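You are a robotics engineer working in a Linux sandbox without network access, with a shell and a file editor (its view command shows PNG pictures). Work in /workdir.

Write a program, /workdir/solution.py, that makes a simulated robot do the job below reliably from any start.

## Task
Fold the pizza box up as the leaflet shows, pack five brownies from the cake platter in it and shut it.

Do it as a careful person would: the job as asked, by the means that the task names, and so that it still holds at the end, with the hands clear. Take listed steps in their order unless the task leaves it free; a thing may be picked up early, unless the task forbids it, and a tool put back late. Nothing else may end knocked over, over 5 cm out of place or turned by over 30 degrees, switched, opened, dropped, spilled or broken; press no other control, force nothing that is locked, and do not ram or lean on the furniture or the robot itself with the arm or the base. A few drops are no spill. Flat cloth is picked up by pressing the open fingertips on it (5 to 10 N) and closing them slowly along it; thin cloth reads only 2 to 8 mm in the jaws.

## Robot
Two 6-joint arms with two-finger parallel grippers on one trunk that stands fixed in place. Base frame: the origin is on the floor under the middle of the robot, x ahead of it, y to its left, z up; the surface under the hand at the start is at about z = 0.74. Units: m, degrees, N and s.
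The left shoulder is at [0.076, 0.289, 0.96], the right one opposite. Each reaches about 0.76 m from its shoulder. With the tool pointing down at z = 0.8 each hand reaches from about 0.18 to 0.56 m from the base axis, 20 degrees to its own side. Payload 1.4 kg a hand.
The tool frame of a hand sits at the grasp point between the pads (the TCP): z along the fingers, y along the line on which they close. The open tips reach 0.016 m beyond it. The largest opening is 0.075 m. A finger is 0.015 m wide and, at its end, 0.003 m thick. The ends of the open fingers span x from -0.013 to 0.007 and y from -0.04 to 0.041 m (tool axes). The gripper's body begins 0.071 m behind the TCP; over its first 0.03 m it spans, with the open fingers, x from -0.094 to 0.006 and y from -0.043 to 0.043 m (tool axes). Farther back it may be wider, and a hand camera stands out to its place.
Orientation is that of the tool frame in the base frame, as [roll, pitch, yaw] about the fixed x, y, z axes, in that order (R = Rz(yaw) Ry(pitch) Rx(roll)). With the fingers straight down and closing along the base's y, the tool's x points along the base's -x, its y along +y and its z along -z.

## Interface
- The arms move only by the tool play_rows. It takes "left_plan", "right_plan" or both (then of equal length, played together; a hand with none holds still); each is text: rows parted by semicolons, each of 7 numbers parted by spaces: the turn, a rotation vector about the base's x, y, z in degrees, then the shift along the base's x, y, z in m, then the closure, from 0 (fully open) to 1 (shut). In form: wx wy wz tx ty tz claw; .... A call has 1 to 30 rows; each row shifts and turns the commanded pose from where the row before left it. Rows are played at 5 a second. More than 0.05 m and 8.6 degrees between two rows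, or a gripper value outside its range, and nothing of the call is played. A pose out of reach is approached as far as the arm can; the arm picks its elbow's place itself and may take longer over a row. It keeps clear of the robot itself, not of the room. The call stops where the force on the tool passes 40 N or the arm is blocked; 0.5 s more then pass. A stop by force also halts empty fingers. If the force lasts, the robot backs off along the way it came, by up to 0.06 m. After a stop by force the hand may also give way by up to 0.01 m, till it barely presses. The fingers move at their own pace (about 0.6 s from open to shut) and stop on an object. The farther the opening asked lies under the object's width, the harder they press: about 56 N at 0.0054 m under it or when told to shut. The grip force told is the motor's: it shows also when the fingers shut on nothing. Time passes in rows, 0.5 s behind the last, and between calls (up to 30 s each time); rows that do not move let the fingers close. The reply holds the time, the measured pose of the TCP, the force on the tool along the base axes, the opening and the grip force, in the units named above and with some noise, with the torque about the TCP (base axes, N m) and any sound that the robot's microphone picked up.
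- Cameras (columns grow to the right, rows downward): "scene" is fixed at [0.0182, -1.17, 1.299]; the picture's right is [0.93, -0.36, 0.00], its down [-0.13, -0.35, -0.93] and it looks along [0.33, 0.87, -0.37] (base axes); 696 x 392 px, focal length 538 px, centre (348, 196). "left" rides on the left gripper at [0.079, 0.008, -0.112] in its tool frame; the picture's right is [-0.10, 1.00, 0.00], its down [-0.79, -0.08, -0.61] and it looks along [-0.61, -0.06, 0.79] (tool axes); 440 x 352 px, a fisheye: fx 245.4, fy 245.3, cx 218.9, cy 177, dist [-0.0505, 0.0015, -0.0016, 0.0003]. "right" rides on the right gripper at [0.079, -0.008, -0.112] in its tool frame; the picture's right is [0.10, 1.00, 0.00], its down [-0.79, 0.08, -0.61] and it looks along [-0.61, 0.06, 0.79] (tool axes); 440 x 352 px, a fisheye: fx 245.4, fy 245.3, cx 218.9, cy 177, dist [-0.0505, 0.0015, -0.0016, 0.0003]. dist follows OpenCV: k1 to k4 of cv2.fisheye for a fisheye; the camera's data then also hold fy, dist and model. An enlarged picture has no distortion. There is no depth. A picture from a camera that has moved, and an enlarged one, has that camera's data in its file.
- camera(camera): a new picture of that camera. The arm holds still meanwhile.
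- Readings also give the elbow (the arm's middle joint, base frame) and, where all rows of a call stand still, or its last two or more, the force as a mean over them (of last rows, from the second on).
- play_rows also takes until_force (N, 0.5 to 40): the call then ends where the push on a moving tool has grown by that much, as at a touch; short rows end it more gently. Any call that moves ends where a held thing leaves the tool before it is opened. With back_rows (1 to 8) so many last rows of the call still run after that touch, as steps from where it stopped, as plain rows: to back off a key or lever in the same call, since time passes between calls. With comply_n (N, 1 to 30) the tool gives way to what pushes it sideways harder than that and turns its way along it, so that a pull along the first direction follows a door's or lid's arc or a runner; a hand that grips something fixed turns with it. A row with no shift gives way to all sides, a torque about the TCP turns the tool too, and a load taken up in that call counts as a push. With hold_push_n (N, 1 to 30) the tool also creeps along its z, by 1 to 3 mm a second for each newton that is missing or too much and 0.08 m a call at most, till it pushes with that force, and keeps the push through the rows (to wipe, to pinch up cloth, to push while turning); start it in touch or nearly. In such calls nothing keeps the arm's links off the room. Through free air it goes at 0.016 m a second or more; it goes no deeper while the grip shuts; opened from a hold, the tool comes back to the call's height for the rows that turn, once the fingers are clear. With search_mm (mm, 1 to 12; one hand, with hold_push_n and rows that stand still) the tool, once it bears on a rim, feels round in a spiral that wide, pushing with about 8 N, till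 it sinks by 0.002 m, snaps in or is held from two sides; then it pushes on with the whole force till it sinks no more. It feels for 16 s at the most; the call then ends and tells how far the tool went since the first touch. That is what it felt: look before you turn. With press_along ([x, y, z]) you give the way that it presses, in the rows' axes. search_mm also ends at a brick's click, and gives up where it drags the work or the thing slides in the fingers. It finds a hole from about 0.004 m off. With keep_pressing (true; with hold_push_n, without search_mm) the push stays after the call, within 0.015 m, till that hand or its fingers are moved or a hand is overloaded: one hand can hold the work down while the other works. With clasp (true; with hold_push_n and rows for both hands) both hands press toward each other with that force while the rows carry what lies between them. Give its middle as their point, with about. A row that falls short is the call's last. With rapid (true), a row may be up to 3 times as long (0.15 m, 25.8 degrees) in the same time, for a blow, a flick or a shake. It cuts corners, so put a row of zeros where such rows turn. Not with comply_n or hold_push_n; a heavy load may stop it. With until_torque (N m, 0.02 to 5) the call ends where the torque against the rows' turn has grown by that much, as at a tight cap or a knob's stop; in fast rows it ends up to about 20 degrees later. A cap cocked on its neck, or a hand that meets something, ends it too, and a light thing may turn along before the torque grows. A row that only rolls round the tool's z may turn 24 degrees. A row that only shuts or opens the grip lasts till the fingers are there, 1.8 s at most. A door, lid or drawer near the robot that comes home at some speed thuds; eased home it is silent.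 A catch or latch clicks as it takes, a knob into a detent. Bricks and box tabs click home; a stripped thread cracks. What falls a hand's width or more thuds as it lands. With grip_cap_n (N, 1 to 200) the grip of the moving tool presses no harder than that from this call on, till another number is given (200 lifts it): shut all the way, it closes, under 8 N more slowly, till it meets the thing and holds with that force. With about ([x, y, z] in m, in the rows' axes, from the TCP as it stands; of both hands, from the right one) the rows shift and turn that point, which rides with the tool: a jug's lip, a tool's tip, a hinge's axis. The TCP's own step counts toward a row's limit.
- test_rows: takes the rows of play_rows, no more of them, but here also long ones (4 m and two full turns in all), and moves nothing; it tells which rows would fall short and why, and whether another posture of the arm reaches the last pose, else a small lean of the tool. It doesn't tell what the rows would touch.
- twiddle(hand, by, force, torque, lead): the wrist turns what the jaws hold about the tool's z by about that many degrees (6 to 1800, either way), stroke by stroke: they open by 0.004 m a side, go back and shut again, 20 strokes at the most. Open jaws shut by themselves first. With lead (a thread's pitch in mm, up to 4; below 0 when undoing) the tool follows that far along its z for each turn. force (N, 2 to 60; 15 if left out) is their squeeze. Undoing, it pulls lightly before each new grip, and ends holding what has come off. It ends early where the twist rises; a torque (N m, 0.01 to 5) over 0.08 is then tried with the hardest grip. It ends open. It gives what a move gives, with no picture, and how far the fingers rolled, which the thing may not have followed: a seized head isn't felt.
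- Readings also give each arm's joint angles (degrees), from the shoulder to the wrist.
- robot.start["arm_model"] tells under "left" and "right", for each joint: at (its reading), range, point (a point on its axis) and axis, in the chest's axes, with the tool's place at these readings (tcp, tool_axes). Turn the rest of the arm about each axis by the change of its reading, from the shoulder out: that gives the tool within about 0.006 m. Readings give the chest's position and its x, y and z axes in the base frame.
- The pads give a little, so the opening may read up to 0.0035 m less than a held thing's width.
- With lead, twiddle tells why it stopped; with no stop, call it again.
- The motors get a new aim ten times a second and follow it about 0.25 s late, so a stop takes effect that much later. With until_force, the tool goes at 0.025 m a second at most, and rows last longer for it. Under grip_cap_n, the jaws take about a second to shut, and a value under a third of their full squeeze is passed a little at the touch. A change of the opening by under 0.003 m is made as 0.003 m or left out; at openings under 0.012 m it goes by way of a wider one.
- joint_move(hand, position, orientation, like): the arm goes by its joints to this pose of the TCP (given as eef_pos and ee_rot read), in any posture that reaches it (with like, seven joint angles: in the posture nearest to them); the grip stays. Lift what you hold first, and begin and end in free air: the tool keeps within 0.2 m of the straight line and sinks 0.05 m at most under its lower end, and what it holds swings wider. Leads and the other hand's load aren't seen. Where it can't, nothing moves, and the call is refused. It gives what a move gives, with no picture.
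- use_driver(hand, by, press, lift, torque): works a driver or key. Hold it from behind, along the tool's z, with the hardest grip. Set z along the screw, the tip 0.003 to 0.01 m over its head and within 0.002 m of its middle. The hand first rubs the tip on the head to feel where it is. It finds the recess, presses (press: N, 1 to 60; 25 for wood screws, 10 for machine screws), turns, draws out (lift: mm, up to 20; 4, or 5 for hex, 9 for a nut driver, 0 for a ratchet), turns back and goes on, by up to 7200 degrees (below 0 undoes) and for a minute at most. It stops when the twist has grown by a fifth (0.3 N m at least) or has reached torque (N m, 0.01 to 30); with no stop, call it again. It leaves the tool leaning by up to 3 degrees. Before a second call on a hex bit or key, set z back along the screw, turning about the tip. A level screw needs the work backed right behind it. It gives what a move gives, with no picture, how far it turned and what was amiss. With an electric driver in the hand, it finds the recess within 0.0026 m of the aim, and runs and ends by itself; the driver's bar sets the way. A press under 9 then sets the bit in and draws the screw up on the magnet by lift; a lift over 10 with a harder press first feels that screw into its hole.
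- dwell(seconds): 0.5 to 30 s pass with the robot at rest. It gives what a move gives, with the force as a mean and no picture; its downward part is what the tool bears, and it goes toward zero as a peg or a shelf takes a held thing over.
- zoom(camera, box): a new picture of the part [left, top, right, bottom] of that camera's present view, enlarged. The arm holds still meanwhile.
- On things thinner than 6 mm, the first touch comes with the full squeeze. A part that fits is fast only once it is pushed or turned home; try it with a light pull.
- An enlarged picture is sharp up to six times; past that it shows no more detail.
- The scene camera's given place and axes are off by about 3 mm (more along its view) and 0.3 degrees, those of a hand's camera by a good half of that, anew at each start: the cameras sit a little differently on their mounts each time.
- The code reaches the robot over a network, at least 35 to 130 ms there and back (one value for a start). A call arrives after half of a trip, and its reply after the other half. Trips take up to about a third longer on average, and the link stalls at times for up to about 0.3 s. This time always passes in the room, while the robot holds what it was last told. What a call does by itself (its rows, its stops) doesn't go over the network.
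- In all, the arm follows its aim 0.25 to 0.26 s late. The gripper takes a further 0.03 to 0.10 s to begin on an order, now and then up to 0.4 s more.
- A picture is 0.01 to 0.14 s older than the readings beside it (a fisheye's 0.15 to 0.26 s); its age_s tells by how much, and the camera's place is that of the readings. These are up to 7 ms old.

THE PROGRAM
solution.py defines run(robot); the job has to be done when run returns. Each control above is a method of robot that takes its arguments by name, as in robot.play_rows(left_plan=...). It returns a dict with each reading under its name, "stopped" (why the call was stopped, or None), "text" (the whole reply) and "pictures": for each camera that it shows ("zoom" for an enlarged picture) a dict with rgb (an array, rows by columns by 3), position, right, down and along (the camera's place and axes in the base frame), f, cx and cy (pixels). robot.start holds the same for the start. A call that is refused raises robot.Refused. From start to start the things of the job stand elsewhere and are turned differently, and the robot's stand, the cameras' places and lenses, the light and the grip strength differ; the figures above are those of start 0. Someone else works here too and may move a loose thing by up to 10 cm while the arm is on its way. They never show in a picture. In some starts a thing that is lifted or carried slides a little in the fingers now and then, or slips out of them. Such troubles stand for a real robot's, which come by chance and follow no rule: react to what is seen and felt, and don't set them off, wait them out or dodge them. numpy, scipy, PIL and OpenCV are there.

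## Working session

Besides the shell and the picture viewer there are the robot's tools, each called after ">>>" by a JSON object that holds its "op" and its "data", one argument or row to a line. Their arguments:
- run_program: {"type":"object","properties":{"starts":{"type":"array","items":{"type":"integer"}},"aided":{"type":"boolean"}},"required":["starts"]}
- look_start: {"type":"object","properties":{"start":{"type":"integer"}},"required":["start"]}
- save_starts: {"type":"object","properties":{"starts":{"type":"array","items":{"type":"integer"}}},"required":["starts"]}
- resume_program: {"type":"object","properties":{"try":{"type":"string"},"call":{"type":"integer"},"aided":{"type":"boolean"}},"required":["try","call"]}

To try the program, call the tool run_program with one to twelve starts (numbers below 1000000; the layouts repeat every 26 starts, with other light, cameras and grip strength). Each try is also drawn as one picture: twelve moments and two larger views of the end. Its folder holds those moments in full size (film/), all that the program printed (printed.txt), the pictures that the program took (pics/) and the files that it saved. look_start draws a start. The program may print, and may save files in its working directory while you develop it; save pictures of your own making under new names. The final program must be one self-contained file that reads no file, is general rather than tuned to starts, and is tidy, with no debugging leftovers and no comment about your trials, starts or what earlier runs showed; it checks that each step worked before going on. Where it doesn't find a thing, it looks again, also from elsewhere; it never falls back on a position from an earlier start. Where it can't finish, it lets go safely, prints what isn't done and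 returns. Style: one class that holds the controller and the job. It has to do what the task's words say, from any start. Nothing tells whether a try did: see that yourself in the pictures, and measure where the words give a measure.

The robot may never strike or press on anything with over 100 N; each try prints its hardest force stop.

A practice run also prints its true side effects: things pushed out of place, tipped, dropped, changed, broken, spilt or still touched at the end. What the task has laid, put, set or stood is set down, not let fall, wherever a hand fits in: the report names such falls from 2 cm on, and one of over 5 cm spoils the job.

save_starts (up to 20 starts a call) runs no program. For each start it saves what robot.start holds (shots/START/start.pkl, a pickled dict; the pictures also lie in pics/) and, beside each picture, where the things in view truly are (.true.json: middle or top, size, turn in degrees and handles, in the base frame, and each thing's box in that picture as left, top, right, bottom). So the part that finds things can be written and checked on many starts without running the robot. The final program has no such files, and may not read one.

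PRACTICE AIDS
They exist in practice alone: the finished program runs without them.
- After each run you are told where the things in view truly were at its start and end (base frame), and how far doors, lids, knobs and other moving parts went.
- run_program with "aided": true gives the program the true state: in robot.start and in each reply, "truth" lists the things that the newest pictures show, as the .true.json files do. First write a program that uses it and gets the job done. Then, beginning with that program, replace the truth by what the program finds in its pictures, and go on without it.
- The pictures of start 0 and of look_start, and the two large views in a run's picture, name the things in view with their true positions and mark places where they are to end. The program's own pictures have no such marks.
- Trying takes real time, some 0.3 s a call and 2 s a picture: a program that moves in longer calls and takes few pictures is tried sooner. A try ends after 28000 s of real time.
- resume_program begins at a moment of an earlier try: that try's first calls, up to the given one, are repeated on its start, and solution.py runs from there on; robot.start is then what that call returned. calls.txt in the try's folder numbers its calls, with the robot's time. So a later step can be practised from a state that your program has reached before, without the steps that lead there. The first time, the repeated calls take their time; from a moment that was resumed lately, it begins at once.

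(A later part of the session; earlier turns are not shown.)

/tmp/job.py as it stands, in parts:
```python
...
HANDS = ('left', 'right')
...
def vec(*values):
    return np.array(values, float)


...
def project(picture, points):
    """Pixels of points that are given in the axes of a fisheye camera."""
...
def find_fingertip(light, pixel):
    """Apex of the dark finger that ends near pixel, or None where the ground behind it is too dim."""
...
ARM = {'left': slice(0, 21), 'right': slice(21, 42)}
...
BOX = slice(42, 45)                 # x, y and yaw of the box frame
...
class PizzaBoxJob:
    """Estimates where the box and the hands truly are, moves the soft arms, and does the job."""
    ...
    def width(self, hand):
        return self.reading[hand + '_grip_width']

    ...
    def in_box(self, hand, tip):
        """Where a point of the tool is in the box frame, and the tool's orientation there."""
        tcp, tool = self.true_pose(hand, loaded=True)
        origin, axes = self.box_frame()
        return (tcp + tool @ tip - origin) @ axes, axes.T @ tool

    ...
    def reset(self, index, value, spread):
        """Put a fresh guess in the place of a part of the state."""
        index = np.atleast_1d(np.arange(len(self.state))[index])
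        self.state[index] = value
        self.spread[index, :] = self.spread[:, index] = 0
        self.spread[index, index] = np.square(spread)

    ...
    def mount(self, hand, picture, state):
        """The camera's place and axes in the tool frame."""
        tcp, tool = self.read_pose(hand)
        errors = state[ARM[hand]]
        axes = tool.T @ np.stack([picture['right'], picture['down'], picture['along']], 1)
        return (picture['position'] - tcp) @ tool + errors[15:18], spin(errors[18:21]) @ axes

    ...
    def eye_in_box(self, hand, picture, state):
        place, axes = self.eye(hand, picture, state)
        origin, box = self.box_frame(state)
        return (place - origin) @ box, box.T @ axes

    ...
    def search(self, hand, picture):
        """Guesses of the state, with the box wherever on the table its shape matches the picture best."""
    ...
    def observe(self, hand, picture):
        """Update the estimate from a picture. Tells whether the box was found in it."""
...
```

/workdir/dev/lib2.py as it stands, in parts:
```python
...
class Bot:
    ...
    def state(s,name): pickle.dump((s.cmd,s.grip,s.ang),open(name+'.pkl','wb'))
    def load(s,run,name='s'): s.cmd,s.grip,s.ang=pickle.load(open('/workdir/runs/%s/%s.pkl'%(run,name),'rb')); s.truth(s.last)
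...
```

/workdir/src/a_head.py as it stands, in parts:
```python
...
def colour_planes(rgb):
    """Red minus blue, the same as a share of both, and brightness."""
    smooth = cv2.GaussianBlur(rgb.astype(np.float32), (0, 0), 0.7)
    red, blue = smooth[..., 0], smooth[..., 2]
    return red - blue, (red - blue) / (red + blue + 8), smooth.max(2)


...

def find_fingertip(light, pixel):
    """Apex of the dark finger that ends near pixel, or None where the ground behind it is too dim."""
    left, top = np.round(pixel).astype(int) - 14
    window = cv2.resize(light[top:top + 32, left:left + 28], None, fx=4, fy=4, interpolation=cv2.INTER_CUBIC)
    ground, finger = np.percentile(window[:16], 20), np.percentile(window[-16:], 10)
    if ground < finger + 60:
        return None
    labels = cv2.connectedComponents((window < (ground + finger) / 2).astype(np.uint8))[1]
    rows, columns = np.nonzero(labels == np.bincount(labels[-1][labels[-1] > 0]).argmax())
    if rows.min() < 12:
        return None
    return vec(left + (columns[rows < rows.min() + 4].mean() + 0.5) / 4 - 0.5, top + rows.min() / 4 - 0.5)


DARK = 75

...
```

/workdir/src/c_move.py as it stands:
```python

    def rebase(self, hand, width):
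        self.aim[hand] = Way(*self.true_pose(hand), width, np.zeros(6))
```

```bash
cd /workdir; cat > /tmp/t.py <<'E'
import sys,pickle,glob,time; sys.path.insert(0,'/tmp')
from job import *
import job
np.set_printoptions(precision=1,suppress=True,linewidth=200)
class F: pass
for d in sorted(glob.glob('runs/018_*')):
  L=[e for e in pickle.load(open(d+'/L.pkl','rb')) if 'pic' in e]
  print(d,[(e['cam'],e['pic']['f'],e['pic']['cx'],e['pic']['cy'],e['pic']['age_s']) for e in L[:2]])
  for sc in (0.99,1.0,1.01):
    f=F(); f.start=pickle.load(open('runs/018_start20/start.pkl','rb')); J=PizzaBoxJob(f)
    E={'left':[],'right':[]}; M={'left':[],'right':[]}
    for i,e in enumerate(L):
        h=e['cam']; J.reading=e['r']; p=dict(e['pic']); p['f']*=sc; p['fy']*=sc
        if i==0: J.reset(BOX,J.search(h,p),vec(0.03,0.03,0.1))
        t0=J.in_box(h,vec(0,0,0.016))[0]; ok=J.observe(h,p)
        c,a=J.eye_in_box(h,p,J.state); m,ma=J.mount(h,p,J.state); t1=c+a@ma.T@(vec(0,0,0.016)-m); E[h].append((t1-t0)*1e3); M[h].append(J.match[0])
    for h in HANDS:
        e=np.array(E[h]); R=[]
        for x in L:
            if x['cam']!=h: continue
            J.reading=x['r']; p=dict(x['pic']); p['f']*=sc; p['fy']*=sc
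            tips=np.array([[0.0058,s*(J.width(h)/2+0.002),0.016] for s in(-1,1)]); pl,ax=J.mount(h,p,J.state); u=project(p,(tips-pl)@ax)
            fo=[find_fingertip(p['rgb'].max(2).astype(np.float32),v) for v in u]
            if all(v is not None for v in fo): R.append((np.array(fo)-u).ravel())
        R=np.array(R); m=np.median(R,0)
        print(' ',sc,h,'rms',np.sqrt((e[6:]**2).mean(0)),'share %.3f'%np.mean(M[h]),'mount',J.state[ARM[h]][15:18]*1e3,'tip px: mid %.1f sep %.1f v %.1f'%((m[0]+m[2])/2,m[2]-m[0],(m[1]+m[3])/2),len(R),R.std(0))
E
python /tmp/t.py
```

```text
runs/018_start20 [('left', 245.4, 218.9, 177.0, 0.165), ('right', 245.4, 218.9, 177.0, 0.155)]
  0.99 left rms [0.8 0.9 0.8] share 0.915 mount [-1.3 -1.8  2.3] tip px: mid -2.0 sep -0.2 v 3.8 27 [1.7 0.6 3.7 1.5]
  0.99 right rms [0.9 0.8 0.5] share 0.975 mount [-0.1  0.3 -1.2] tip px: mid 0.1 sep -0.8 v 2.4 26 [1.5 1.8 1.5 1.9]
  1.0 left rms [0.8 0.8 0.8] share 0.909 mount [ 0.7 -1.5  0.6] tip px: mid -2.1 sep 0.4 v 2.6 27 [1.8 0.6 3.8 1.5]
  1.0 right rms [1.  0.9 0.5] share 0.979 mount [ 2.2  0.2 -2.9] tip px: mid 0.4 sep -0.3 v 1.1 27 [1.7 1.8 1.7 1.9]
  1.01 left rms [1.  0.8 0.9] share 0.899 mount [ 2.6 -1.1 -0.9] tip px: mid -2.1 sep 0.8 v 1.4 26 [1.9 0.6 3.9 1.2]
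  1.01 right rms [1.1 1.  0.6] share 0.977 mount [ 4.4  0.3 -4.5] tip px: mid 0.8 sep 0.3 v -0.3 26 [1.7 1.8 1.8 1.9]
runs/018_start46 [('left', 245.4, 218.9, 177.0, 0.233), ('right', 245.4, 218.9, 177.0, 0.19)]
  0.99 left rms [0.8 0.9 0.7] share 0.898 mount [-1.6 -1.1  2.4] tip px: mid -1.3 sep -1.9 v 2.9 24 [3.7 2.2 3.6 3.8]
  0.99 right rms [1.1 0.5 0.6] share 0.967 mount [-3.7  1.2  2.3] tip px: mid 1.9 sep -1.0 v 1.7 20 [6.2 2.6 5.5 3.2]
  1.0 left rms [0.8 0.9 0.6] share 0.893 mount [ 0.  -0.7  0.7] tip px: mid -0.2 sep -0.3 v 2.0 23 [2.6 2.2 3.5 2.6]
  1.0 right rms [1.1 0.4 0.6] share 0.968 mount [-1.5  0.8  0.7] tip px: mid 1.8 sep -0.4 v 0.5 20 [6.  2.6 5.5 3.2]
  1.01 left rms [1.  1.  0.6] share 0.887 mount [ 1.7 -0.2 -1. ] tip px: mid 0.2 sep -0.1 v 1.0 21 [2.6 2.2 3.6 2.7]
  1.01 right rms [1.1 0.6 0.6] share 0.965 mount [ 0.7  0.5 -1.1] tip px: mid 1.8 sep 0.1 v -0.6 21 [6.  2.6 5.5 3.2]
runs/018_start72 [('left', 245.4, 218.9, 177.0, 0.253), ('right', 245.4, 218.9, 177.0, 0.213)]
  0.99 left rms [1.1 0.9 0.7] share 0.931 mount [-5.4 -0.7  3. ] tip px: mid -1.2 sep -1.1 v 3.7 23 [2.3 0.8 3.3 2. ]
  0.99 right rms [1.1 0.8 0.5] share 0.945 mount [-3.3 -0.2  1.7] tip px: mid 0.1 sep -0.6 v 2.1 24 [3.2 0.6 4.2 1.1]
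  1.0 left rms [1.  0.9 0.7] share 0.931 mount [-3.7 -0.5  1.3] tip px: mid -1.2 sep -0.6 v 2.8 23 [2.4 0.8 3.2 1.9]
  1.0 right rms [1.  0.8 0.6] share 0.946 mount [-1.2 -0.4 -0.1] tip px: mid 0.1 sep 0.1 v 1.2 26 [4.1 1.  3.3 1.1]
  1.01 left rms [1.  1.  0.7] share 0.922 mount [-2.1 -0.2 -0.2] tip px: mid -1.2 sep -0.7 v 1.8 22 [2.3 0.8 2.  0.9]
  1.01 right rms [1.  0.9 0.6] share 0.946 mount [ 0.9 -0.5 -2. ] tip px: mid 0.3 sep 1.0 v 0.4 26 [4.1 1.  3.3 1.1]
```

```bash
cd /workdir; python - <<'E'
s=open('src/a_head.py').read()
a=s.index('def find_fingertip'); b=s.index('DARK = 75')
s=s[:a]+'''def find_fingertip(planes, pixel):
    """Apex of the dark finger that ends near pixel, or None unless it stands out against card all round."""
    left, top = np.round(pixel).astype(int) - 14
    _, warmth, light = (cv2.resize(plane[top:top + 28, left:left + 28], None, fx=4, fy=4) for plane in planes)
    ground, finger = np.median(light[:16]), np.percentile(light[-16:], 10)
    dark = light < (ground + finger) / 2
    if ground < finger + 60 or dark[:16].any() or np.mean(warmth[~dark] > 0.14) < 0.93:
        return None
    labels = cv2.connectedComponents(dark.astype(np.uint8))[1]
    rows, columns = np.nonzero(labels == np.bincount(labels[dark]).argmax())
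    return vec(left + (columns[rows < rows.min() + 4].mean() + 0.5) / 4 - 0.5, top + rows.min() / 4 - 0.5)


'''+s[b:]
open('src/a_head.py','w').write(s)
s=open('/tmp/t.py').read()
s=s.replace("(0.99,1.0,1.01)","(1.0,)").replace("p['rgb'].max(2).astype(np.float32)","colour_planes(p['rgb'])")
open('/tmp/t.py','w').write(s)
E
cat src/a_head.py src/b_see.py src/c_move.py > /tmp/job.py; python /tmp/t.py | grep -v runs
```

```text
  1.0 left rms [0.8 0.8 0.8] share 0.909 mount [ 0.7 -1.5  0.6] tip px: mid -2.5 sep -5.0 v 2.5 12 [2.2 0.4 2.1 0.6]
  1.0 right rms [1.  0.9 0.5] share 0.979 mount [ 2.2  0.2 -2.9] tip px: mid 0.5 sep -0.4 v 1.3 11 [1.6 0.8 1.7 0.7]
  1.0 left rms [0.8 0.9 0.6] share 0.893 mount [ 0.  -0.7  0.7] tip px: mid -0.2 sep -0.1 v 2.3 13 [4.4 1.1 2.1 0.6]
  1.0 right rms [1.1 0.4 0.6] share 0.968 mount [-1.5  0.8  0.7] tip px: mid 1.6 sep -6.1 v -0.0 8 [1.5 0.6 1.9 0.8]
  1.0 left rms [1.  0.9 0.7] share 0.931 mount [-3.7 -0.5  1.3] tip px: mid -1.0 sep 0.3 v 2.6 11 [1.8 0.7 1.8 0.8]
  1.0 right rms [1.  0.8 0.6] share 0.946 mount [-1.2 -0.4 -0.1] tip px: mid -0.2 sep -0.3 v 1.1 10 [1.7 0.3 2.  0.5]
```

```bash
cd /workdir; ls; ls src dev runs | head -100; wc src/*
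```

```text
dev
pics
runs
shots
solution.py
src
start0
dev:
cal1.pkl
cal1.py
cal2.py
cal20.pkl
cal3.py
exp0.py
flap.py
kin0.py
leaflet.png
lib0.py
lib1.py
lib2.py
mont.py
pinch0.py
show.py
stitch.py
top.png
vis0.py

runs:
003_start0
004_start13
005_start0
006_start13
007_start5
008_start5
009_start5
010_start5
011_start5
012_start5
013_start5
014_start25
014_start6
014_start8
015_start31
015_start5
015_start57
015_start83
016_start5
017_start5
018_start20
018_start46
018_start72
019_start20
020_start20
021_start20
022_start20
023_start20
024_start20
025_start20
026_start20
027_start20
028_start20

src:
a_head.py
b_see.py
c_move.py
  276  1847 13369 src/a_head.py
  219  1347 11989 src/b_see.py
    3     9   108 src/c_move.py
  498  3203 25466 total
```

```bash
cd /workdir; cat src/a_head.py
```

```text
"""Fold a pizza box from its flat blank, pack five brownies in it and shut it.

Frames: "base" is the robot's frame. The "box" frame sits on the table under the middle of the box's floor,
with X across the box (away from the robot), Y toward its front wall and Z up. Lengths are in m, forces in N,
angles in degrees except in the arm's joints and in the estimator's state, which are in radians.
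"""
import re
from collections import namedtuple

import cv2
import numpy as np
from scipy.ndimage import map_coordinates
from scipy.spatial.transform import Rotation

HANDS = ('left', 'right')
X, Y, Z = np.eye(3)
TABLE = 0.74
CARD = 0.003
OPEN = 0.075


# ---------------------------------------------------------------- rotations

def vec(*values):
    return np.array(values, float)


def spin(rotvec):
    """Rotation matrix of a rotation vector in radians."""
    angle = np.linalg.norm(rotvec)
    if angle < 1e-12:
        return np.eye(3)
    x, y, z = np.asarray(rotvec) / angle
    cross = np.array([[0, -z, y], [z, 0, -x], [-y, x, 0]])
    return np.eye(3) + np.sin(angle) * cross + (1 - np.cos(angle)) * cross @ cross


def turn(axis, degrees):
    return spin(np.radians(degrees) * np.asarray(axis))


def rotvec_of(matrix):
    return Rotation.from_matrix(matrix).as_rotvec()


def cos(degrees):
    return np.cos(np.radians(degrees))


def sin(degrees):
    return np.sin(np.radians(degrees))


def attitude(yaw=0, pitch=0, roll=0):
    """Tool pointing down. At yaw 0 it closes along Y, with its camera toward -X; pitch swings the tips to +X."""
    return turn(Z, yaw) @ turn(Y, -pitch) @ turn(X, roll) @ np.diag([-1.0, 1.0, -1.0])


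# ---------------------------------------------------------------- the arms

UPPER_ARM, FOREARM, WRIST, ELBOW_BEND = 0.264, 0.25224, 0.074, np.radians(13.76)
WRIST_TO_TCP = vec(0.044, 0, 0.1663)
JOINT_RANGE = np.radians([[-148, 148], [-88, 118], [2, 175], [-88, 88], [-88, 88], [-118, 118]])
STIFFNESS = vec(80, 80, 80, 10, 10, 10)                    # of the motors, N m / rad
FLEX = 0.07                                                # of the links, as a share of the motors' give
FRICTION_LAG = np.radians([0.2, 0.65, 0.55, 0.35, 0.45, 0.4])


def forward(root, q):
    """TCP position and orientation, Jacobian, and the joints' torque from the arm's weight."""
    swing = spin(q[0] * Z)
    outward, across = swing[:, 0], swing[:, 1]
    shoulder = root + 0.02 * outward
    elbow = shoulder + UPPER_ARM * (np.sin(q[1]) * outward + np.cos(q[1]) * Z)
    slope = q[1] + q[2] - ELBOW_BEND
    wrist = elbow + FOREARM * (np.sin(slope) * outward + np.cos(slope) * Z)
    link = swing @ spin((q[1] + q[2] + q[3]) * Y)
    centre = wrist + WRIST * link[:, 2]
    tool = link @ spin(q[4] * X) @ spin(q[5] * Z)
    tcp = centre + tool @ WRIST_TO_TCP
    points = np.array([root, shoulder, elbow, wrist, centre, centre])
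    axes = np.array([Z, across, across, across, link[:, 0], tool[:, 2]])
    jacobian = np.r_[np.cross(axes, tcp - points).T, axes.T]
    masses = vec(0, 1.5, 1.0, 0.45, 0.4, 0.8)
    middles = np.array([root, (shoulder + elbow) / 2, (elbow + wrist) / 2, centre, centre, (centre + tcp) / 2])
    borne = np.cumsum(masses[::-1])[::-1]
    moments = np.cumsum((masses[:, None] * middles)[::-1], 0)[::-1] - borne[:, None] * points
    return tcp, tool, jacobian, (np.cross(moments, -9.8 * Z) * axes).sum(1)


def inverse(root, tcp, tool):
    """Joint angles for a TCP pose, and how many m of reach are to spare."""
    centre = tcp - tool @ WRIST_TO_TCP - root
    swing = np.arctan2(centre[1], centre[0])
    local = spin(-swing * Z) @ tool
    pitch = np.arctan2(local[0, 2], local[2, 2]) % (2 * np.pi)
    out = np.hypot(centre[0], centre[1]) - 0.02 - WRIST * np.sin(pitch)
    up = centre[2] - WRIST * np.cos(pitch)
    bend = np.arccos(np.clip((out ** 2 + up ** 2 - UPPER_ARM ** 2 - FOREARM ** 2) / (2 * UPPER_ARM * FOREARM), -1, 1))
    shoulder = np.arctan2(out, up) - np.arctan2(FOREARM * np.sin(bend), UPPER_ARM + FOREARM * np.cos(bend))
    elbow = bend + ELBOW_BEND
    q = vec(swing, shoulder, elbow, pitch - shoulder - elbow,
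            -np.arcsin(np.clip(local[1, 2], -1, 1)), np.arctan2(local[1, 0], local[1, 1]))
    return q, UPPER_ARM + FOREARM - np.hypot(out, up)


# ---------------------------------------------------------------- the blank

Panel = namedtuple('Panel', 'parent hinge outward outline')


def make_panels():
    """The blank's panels as it lies flat, parents before their children."""
    def both(*half):
        return list(half) + [(-x, y) for x, y in half[::-1]]

    panels = {
        'floor': (None, (0, 0), (0, 1), both((0.0964, 0.1015), (0.0964, -0.1015))),
        'front wall': ('floor', (0, 0.1015), (0, 1), both((0.098, 0.1525), (0.098, 0.1015))),
        'wall top': ('front wall', (0, 0.1525), (0, 1), both((0.094, 0.1593), (0.094, 0.1525))),
        'inner wall': ('wall top', (0, 0.1593), (0, 1), both(
            (0.035, 0.2075), (0.037, 0.2105), (0.07, 0.2105), (0.072, 0.2075), (0.094, 0.2075), (0.094, 0.1593))),
        'back wall': ('floor', (0, -0.1015), (0, -1), both((0.097, -0.1015), (0.097, -0.1525))),
        'lid': ('back wall', (0, -0.1525), (0, -1), both((0.0935, -0.1525), (0.0935, -0.3457))),
        'flap': ('lid', (0, -0.3457), (0, -1), both((0.088, -0.3457), (0.076, -0.3887))),
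    }
    for side, k in (('far', 1), ('near', -1)):
        for name, parent, hinge, outward, outline in (
                ('side', 'floor', (0.0964, 0), (1, 0),
                 [(0.0964, 0.099), (0.148, 0.099), (0.148, -0.099), (0.0964, -0.099)]),
                ('front ear', side + ' side', (0.123, 0.098), (0, 1),
                 [(0.0995, 0.098), (0.0995, 0.1597), (0.136, 0.1597), (0.146, 0.14), (0.146, 0.098)]),
                ('back ear', side + ' side', (0.123, -0.098), (0, -1),
                 [(0.0995, -0.098), (0.0995, -0.157), (0.136, -0.157), (0.146, -0.137), (0.146, -0.098)]),
                ('wing', 'lid', (0.092, -0.265), (1, 0),
                 [(0.092, -0.159), (0.101, -0.1605), (0.109, -0.1655), (0.118, -0.1745), (0.1275, -0.1885),
                  (0.1355, -0.205), (0.1355, -0.322), (0.092, -0.34)])):
            panels[side + ' ' + name] = (parent, (k * hinge[0], hinge[1]), (k * outward[0], outward[1]),
                                         [(k * x, y) for x, y in outline])
    return {name: Panel(parent, vec(*hinge, 0), vec(*outward, 0), np.c_[outline, np.zeros(len(outline))])
            for name, (parent, hinge, outward, outline) in panels.items()}


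def make_rim(spacing=0.005):
    """Points along all the panels' edges: panel number, place, direction along and out of the edge."""
    rim = []
    for number, panel in enumerate(PANELS.values()):
        corners = panel.outline
        sense = np.sign(np.cross(corners, np.roll(corners, -1, 0)).sum())
        for a, b in zip(corners, np.roll(corners, -1, 0)):
            length = np.linalg.norm(b - a)
            count, along = int(length / spacing), (b - a) / length
            rim += [(number, a + (b - a) * (i + 0.5) / count, along, sense * np.cross(along, Z)) for i in range(count)]
    return [np.array(column) for column in zip(*rim)]


def make_stencils():
    """Each panel's shape on a grid of 1 mm, with the flat blank's origin at (400, 400)."""
    stencils = np.zeros((len(PANELS), 800, 800), np.uint8)
    for stencil, panel in zip(stencils, PANELS.values()):
        cv2.fillPoly(stencil, [np.round(panel.outline[:, :2] * 1000 + 400).astype(np.int32)], 1)
    return stencils.astype(bool)


def hangs_on(name, hinge):
    return name is not None and (name == hinge or hangs_on(PANELS[name].parent, hinge))


PANELS = make_panels()
NAMES = list(PANELS)
HINGES = NAMES[1:]
MOVED_BY = np.array([[hangs_on(name, hinge) for hinge in HINGES] for name in NAMES])
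RIM_PANEL, RIM_POINT, RIM_ALONG, RIM_OUT = make_rim()
STENCILS = make_stencils()


def fold_blank(angles):
    """Rotation and shift that take each panel from the flat blank into the box frame, for hinge angles in rad."""
    turns, shifts = [np.eye(3)], [CARD / 2 * Z]
    for name, angle in zip(HINGES, angles):
        panel = PANELS[name]
        parent = NAMES.index(panel.parent)
        local = spin(angle * np.cross(panel.outward, Z))
        turns.append(turns[parent] @ local)
        shifts.append(shifts[parent] + turns[parent] @ (panel.hinge - local @ panel.hinge))
    return np.array(turns), np.array(shifts)


def cast(shape, origin, rays):
    """How far along each ray the first panel is met, in units of the ray's length; inf where there is none."""
    nearest = np.full(len(rays), np.inf)
    for stencil, rotation, shift in zip(STENCILS, *shape):
        start, way = (origin - shift) @ rotation, rays @ rotation
        reach = -start[2] / np.where(np.abs(way[:, 2]) < 1e-9, 1e-9, way[:, 2])
        cell = np.clip((start[:2] + reach[:, None] * way[:, :2]) * 1000 + 400.5, 0, 799).astype(int)
        nearest = np.where(stencil[cell[:, 1], cell[:, 0]] & (reach > 0), np.minimum(nearest, reach), nearest)
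    return nearest


def outline_from(shape, eye):
    """The edge points that are seen from eye: panel number, place, direction along the edge, and whether the
    surroundings rather than more card lie behind them."""
    turns, shifts = shape[0][RIM_PANEL], shape[1][RIM_PANEL]
    point, along, out = (np.einsum('nij,nj->ni', turns, v) for v in (RIM_POINT, RIM_ALONG, RIM_OUT))
    point, normal = point + shifts, turns[:, :, 2]
    aside = np.cross(along, point - eye)
    aside *= (np.where((aside * out).sum(1) < 0, -1, 1) / np.linalg.norm(aside, axis=1))[:, None]
    distance = np.linalg.norm(point - eye, axis=1)
    margin = (0.001 + distance * 0.012)[:, None] * aside
    outside, inside = (cast(shape, eye, point + k * margin - eye) for k in (1, -1))
    gap = 0.012 / distance
    seen = (outside > 1 + gap) & (inside > 1 - gap) & np.isfinite(inside)
    point = point + CARD / 2 * np.sign((aside * normal).sum(1))[:, None] * normal
    return RIM_PANEL[seen], point[seen], aside[seen], along[seen], np.isinf(outside[seen])


# ---------------------------------------------------------------- pictures

def project(picture, points):
    """Pixels of points that are given in the axes of a fisheye camera."""
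    radius = np.hypot(points[..., 0], points[..., 1]) + 1e-12
    angle = np.arctan2(radius, points[..., 2])
    scale = angle * np.polyval([*picture['dist'][::-1], 1], angle ** 2) / radius
    return np.stack([picture['f'] * points[..., 0] * scale + picture['cx'],
                     picture['fy'] * points[..., 1] * scale + picture['cy']], -1)


def sample(image, pixels):
    return map_coordinates(image, [pixels[..., 1], pixels[..., 0]], order=1, cval=0)


def colour_planes(rgb):
    """Red minus blue, the same as a share of both, and brightness."""
    smooth = cv2.GaussianBlur(rgb.astype(np.float32), (0, 0), 0.7)
    red, blue = smooth[..., 0], smooth[..., 2]
    return red - blue, (red - blue) / (red + blue + 8), smooth.max(2)


def find_edges(planes, pixels, normals, reach):
    """Look along each normal for the step from card to its surroundings: offset, found, and open to view."""
    steps = np.arange(-reach - 3, reach + 3.01, 0.5)
    lines = pixels[:, None] + steps[:, None] * normals[:, None]
    tint, warmth, light = (sample(plane, lines) for plane in planes)
    drop = tint[:, 4:-8] - tint[:, 8:-4]
    valid = (warmth[:, :-12] > 0.14) & (warmth[:, 12:] < 0.12) & (light[:, 12:] > DARK)
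    best = (drop * valid * (1 - 0.3 * np.abs(steps[6:-6]) / reach)).argmax(1)
    rows, inner = np.arange(len(best)), np.clip(best, 1, drop.shape[1] - 2)
    before, peak, after = (drop[rows, inner + k] for k in (-1, 0, 1))
    offset = steps[inner + 6] + 0.5 * np.clip(0.5 * (before - after) / np.minimum(before - 2 * peak + after, -1e-3), -1, 1)
    middle = len(steps) // 2
    clear = (light[:, middle + 6] > DARK) & ((light[:, middle - 6] > DARK) | (warmth[:, middle - 6] > 0.14))
    return offset, valid[rows, inner] & (peak > 10) & (best == inner), clear


def find_fingertip(planes, pixel):
    """Apex of the dark finger that ends near pixel, or None unless it stands out against card all round."""
    left, top = np.round(pixel).astype(int) - 14
    _, warmth, light = (cv2.resize(plane[top:top + 28, left:left + 28], None, fx=4, fy=4) for plane in planes)
    ground, finger = np.median(light[:16]), np.percentile(light[-16:], 10)
    dark = light < (ground + finger) / 2
    if ground < finger + 60 or dark[:16].any() or np.mean(warmth[~dark] > 0.14) < 0.93:
        return None
    labels = cv2.connectedComponents(dark.astype(np.uint8))[1]
    rows, columns = np.nonzero(labels == np.bincount(labels[dark]).argmax())
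    return vec(left + (columns[rows < rows.min() + 4].mean() + 0.5) / 4 - 0.5, top + rows.min() / 4 - 0.5)


DARK = 75

# The estimator's state. Per arm: joint offsets, sag per N m, shift of its root, shift and turn of its camera.
ARM = {'left': slice(0, 21), 'right': slice(21, 42)}
ARM_SPREAD = np.r_[np.radians([2, 2, 2, 4, 3, 3]), 0, 0.002, 0.002, 0.008, 0.008, 0.004, [0.006] * 3, [0.002] * 3, [0.004] * 3]
BOX = slice(42, 45)                 # x, y and yaw of the box frame
FOLDS = slice(45, 59)               # the hinges' angles
WOBBLE = slice(59, 65)              # what the arm's model misses in a single picture
WOBBLE_SPREAD = np.r_[[0.001] * 3, [0.004] * 3]
```

```bash
cd /workdir; cat src/b_see.py; cat src/c_move.py
```

```text
class GiveUp(Exception):
    """The job cannot be carried on."""


Way = namedtuple('Way', 'tcp tool width wrench')


class PizzaBoxJob:
    """Estimates where the box and the hands truly are, moves the soft arms, and does the job."""

    def __init__(self, robot):
        self.robot, self.reading = robot, robot.start
        self.root = {hand: vec(0.06, y, 0) + robot.start['chest position'] for hand, y in zip(HANDS, (0.3, -0.3))}
        self.state = np.zeros(WOBBLE.stop)
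        self.state[BOX] = 0.4, 0, 0
        self.spread = np.diag(np.r_[ARM_SPREAD, ARM_SPREAD, 0.2, 0.2, 0.5, [0.003] * len(HINGES), WOBBLE_SPREAD] ** 2)
        self.lag = {hand: np.zeros(6) for hand in HANDS}
        self.aim, self.command, self.joints = {}, {}, {}
        for hand in HANDS:
            self.rebase(hand, self.width(hand))

    # ------------------------------------------------------------ where things are

    def width(self, hand):
        return self.reading[hand + '_grip_width']

    def read_pose(self, hand):
        return (np.array(self.reading[hand + '_eef_pos']),
                Rotation.from_euler('xyz', self.reading[hand + '_ee_rot'], degrees=True).as_matrix())

    def true_pose(self, hand, state=None, loaded=False):
        """The TCP's pose in the base frame, with the arm's errors taken out of the reading."""
        errors = (self.state if state is None else state)[ARM[hand]]
        q = inverse(self.root[hand], *self.read_pose(hand))[0]
        jacobian, weight = forward(self.root[hand], q)[2:]
        q = q + errors[:6] + errors[6:12] * weight
        if loaded:
            q = q + FLEX * jacobian.T @ np.r_[self.reading[hand + '_contact_force'], self.reading[hand + '_ft_torque']] / STIFFNESS
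        return forward(self.root[hand] + errors[12:15], q)[:2]

    def box_frame(self, state=None):
        x, y, yaw = (self.state if state is None else state)[BOX]
        return vec(x, y, TABLE), spin(yaw * Z)

    def in_box(self, hand, tip):
        """Where a point of the tool is in the box frame, and the tool's orientation there."""
        tcp, tool = self.true_pose(hand, loaded=True)
        origin, axes = self.box_frame()
        return (tcp + tool @ tip - origin) @ axes, axes.T @ tool

    def angle(self, hinge):
        return np.degrees(self.state[FOLDS][HINGES.index(hinge)])

    def doubt(self, hinge):
        index = FOLDS.start + HINGES.index(hinge)
        return np.degrees(np.sqrt(self.spread[index, index]))

    def reset(self, index, value, spread):
        """Put a fresh guess in the place of a part of the state."""
        index = np.atleast_1d(np.arange(len(self.state))[index])
        self.state[index] = value
        self.spread[index, :] = self.spread[:, index] = 0
        self.spread[index, index] = np.square(spread)

    def expect(self, hinge, degrees, spread):
        self.reset(FOLDS.start + HINGES.index(hinge), np.radians(degrees), np.radians(spread))

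    def disturb(self, shift=0.006, degrees=2):
        """The box has been touched and may have slid by about so much."""
        self.spread[BOX, BOX] += np.diag(vec(shift, shift, np.radians(degrees)) ** 2)

    def mount(self, hand, picture, state):
        """The camera's place and axes in the tool frame."""
        tcp, tool = self.read_pose(hand)
        errors = state[ARM[hand]]
        axes = tool.T @ np.stack([picture['right'], picture['down'], picture['along']], 1)
        return (picture['position'] - tcp) @ tool + errors[15:18], spin(errors[18:21]) @ axes

    def eye(self, hand, picture, state):
        """The camera's place and axes in the base frame."""
        tcp, tool = self.true_pose(hand, state, loaded=np.any(self.aim[hand].wrench))
        place, axes = self.mount(hand, picture, state)
        return tcp + tool @ place + state[WOBBLE][:3], spin(state[WOBBLE][3:]) @ tool @ axes

    def eye_in_box(self, hand, picture, state):
        place, axes = self.eye(hand, picture, state)
        origin, box = self.box_frame(state)
        return (place - origin) @ box, box.T @ axes

    def slopes(self, function, state, hand):
        """Derivatives of a function of the state, by the entries that bear on this hand's camera."""
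        value = function(state)
        result = np.zeros((len(value), len(state)))
        for index in np.r_[ARM[hand], BOX, WOBBLE]:
            nudged = state.copy()
            nudged[index] += 1e-5
            result[:, index] = (function(nudged) - value) / 1e-5
        return result

    def solve(self, state, slopes, misses, weights):
        """One step of the iterated Kalman filter: the state and spread that explain the misses at state."""
        information = slopes.T @ (slopes * weights[:, None])
        spread = np.linalg.solve(np.eye(len(state)) + self.spread @ information, self.spread)
        step = spread @ (slopes.T @ (weights * (misses + slopes @ (state - self.state))))
        return self.state + step, (spread + spread.T) / 2

    def learn_fingertips(self, hand, picture):
        """Calibrate the camera's mount on the two fingertips. Tells whether both were seen."""
        tips = np.array([[0.0058, side * (self.width(hand) / 2 + 0.002), 0.016] for side in (-1, 1)])

        def pixels(state):
            place, axes = self.mount(hand, picture, state)
            return project(picture, (tips - place) @ axes).ravel()

        light = picture['rgb'].max(2).astype(np.float32)
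        found = [find_fingertip(light, pixel) for pixel in pixels(self.state).reshape(2, 2)]
        if any(pixel is None for pixel in found) or np.abs(np.ravel(found) - pixels(self.state)).max() > 11:
            return False
        self.state, self.spread = self.solve(self.state, self.slopes(pixels, self.state, hand),
                                             np.ravel(found) - pixels(self.state), np.full(4, 1 / 0.5 ** 2))
        return True

    def fit(self, hand, picture, state, reaches):
        """Fit the box's outline to a picture, from a first guess: state, spread, share and count of matches."""
        planes = colour_planes(picture['rgb'])
        spread = self.spread
        for reach in reaches:
            place, axes = self.eye_in_box(hand, picture, state)
            shape = fold_blank(state[FOLDS])
            panel, point, aside, along, bare = outline_from(shape, place)
            panel, point, aside, along = panel[bare], point[bare], aside[bare], along[bare]
            pixel = project(picture, (point - place) @ axes)
            gradient = np.stack([project(picture, (point + 1e-5 * e - place) @ axes) - pixel for e in np.eye(3)], -1) / 1e-5
            normal = np.einsum('nij,nj->ni', gradient, along)[:, ::-1] * [-1, 1]
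            normal *= (np.sign(np.einsum('ni,nij,nj->n', normal, gradient, aside)) / np.linalg.norm(normal, axis=1))[:, None]
            offset, found, clear = find_edges(planes, pixel, normal, reach)
            if found.sum() < 12:
                return state, spread, 0, 0
            pull = np.einsum('ni,nij->nj', normal, gradient)[found]
            panel, point, offset = panel[found], point[found], offset[found]

            def pose(trial):
                moved, turned = self.eye_in_box(hand, picture, trial)
                return np.r_[moved, rotvec_of(turned @ axes.T)]

            slopes = -np.c_[pull, np.cross(point - place, pull)] @ self.slopes(pose, state, hand)
            for number, hinge in enumerate(HINGES):
                rotation, shift = shape[0][number + 1], shape[1][number + 1]
                swing = np.cross(rotation @ np.cross(PANELS[hinge].outward, Z), point - rotation @ PANELS[hinge].hinge - shift)
                slopes[:, FOLDS.start + number] = (pull * swing).sum(1) * MOVED_BY[panel, number]
            better = state
            for _ in range(3):
                left = offset - slopes @ (better - state)
                weights = 1 / (1 + (left / (reach / 4)) ** 2) / max(1.2, reach / 2) ** 2
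                better, spread = self.solve(state, slopes, offset, weights)
            state = better
        matches = np.sum(np.abs(left) < 1.5)
        return state, spread, matches / max(np.sum(clear | found), 1), matches

    def from_above(self, hand, picture, height, corner, size, pitch):
        """The picture as laid on a level plane: rows run along the base's x and columns along its y."""
        place, axes = self.eye(hand, picture, self.state)
        rows, columns = np.indices(size)
        points = np.stack([corner[0] + rows * pitch, corner[1] + columns * pitch, np.full(size, TABLE + height)], -1)
        pixels = project(picture, (points - place) @ axes).astype(np.float32)
        return cv2.remap(picture['rgb'], pixels[..., 0], pixels[..., 1], cv2.INTER_LINEAR)

    def search(self, hand, picture):
        """Guesses of the state, with the box wherever on the table its shape matches the picture best."""
        pitch, corner, half = 0.005, vec(-0.3, -0.85), 90
        _, warmth, light = colour_planes(self.from_above(hand, picture, CARD, corner, (280, 340), pitch))
        evidence = np.where(warmth > 0.13, 1, np.where(light > DARK, -1, 0)).astype(np.float32)
        eye = self.eye_in_box(hand, picture, self.state)[0]
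        grid = np.stack([*(np.indices((2 * half + 1,) * 2) - half) * pitch, np.zeros((2 * half + 1,) * 2)], -1)
        shadow = np.isfinite(cast(fold_blank(self.state[FOLDS]), eye, grid.reshape(-1, 3) - eye))
        shadow = shadow.reshape(grid.shape[:2]).astype(np.float32)
        template = 2 * shadow - cv2.dilate(shadow, np.ones((9, 9)))
        guesses = []
        for yaw in range(-60, 61, 4):
            turned = cv2.warpAffine(template, cv2.getRotationMatrix2D((half, half), yaw, 1), template.shape)
            _, score, _, (column, row) = cv2.minMaxLoc(cv2.matchTemplate(evidence, turned, cv2.TM_CCORR))
            guesses.append((score, *(corner + (vec(row, column) + half) * pitch), np.radians(yaw)))
        return max(guesses)[1:]

    def scan(self, hand, picture, state, hinge):
        """The state with this hinge at the angle whose silhouette agrees best with the picture."""
        _, warmth, light = colour_planes(picture['rgb'])
        place, axes = self.eye_in_box(hand, picture, state)
        index, moved = FOLDS.start + HINGES.index(hinge), MOVED_BY[RIM_PANEL, HINGES.index(hinge)]
        trials = np.repeat(state[None], 41, 0)
        trials[:, index] = np.maximum(self.state[index] + np.radians(self.doubt(hinge)) * np.linspace(-3, 3, 41), 0)
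        shapes = [fold_blank(trial[FOLDS]) for trial in trials]
        owner, inset = RIM_PANEL[moved][::2], (RIM_POINT - 0.002 * RIM_OUT)[moved][::2]
        rays = np.concatenate([np.einsum('nij,nj->ni', turns[owner], inset) + shifts[owner] for turns, shifts in shapes]) - place
        pixels = project(picture, rays @ axes)
        evidence = np.where(sample(warmth, pixels) > 0.13, 1, np.where(sample(light, pixels) > DARK, -1, 0))
        scores = vec(*(evidence @ np.isfinite(cast(shape, place, rays)) for shape in shapes))
        return trials[np.argmax(scores - np.linspace(-3, 3, 41) ** 2)]

    def observe(self, hand, picture):
        """Update the estimate from a picture. Tells whether the box was found in it."""
        self.reset(WOBBLE, 0, WOBBLE_SPREAD)
        kept = self.state.copy(), self.spread.copy()
        for anew in (False, True):
            if anew:
                self.reset(BOX, self.search(hand, picture), vec(0.03, 0.03, 0.1))
            state = self.fit(hand, picture, self.state.copy(), (28, 20, 12, 7) if anew else (14, 8, 5))[0]
            for hinge in HINGES:
                if self.doubt(hinge) > 5:
                    state = self.scan(hand, picture, state, hinge)
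            state, spread, share, matches = self.fit(hand, picture, state, (7, 4, 3, 3))
            self.match = share, matches, anew
            if share > 0.6 and matches > 40:
                self.state, self.spread = state, spread
                return True
        self.state, self.spread = kept
        return False

    def rebase(self, hand, width):
        self.aim[hand] = Way(*self.true_pose(hand), width, np.zeros(6))
```

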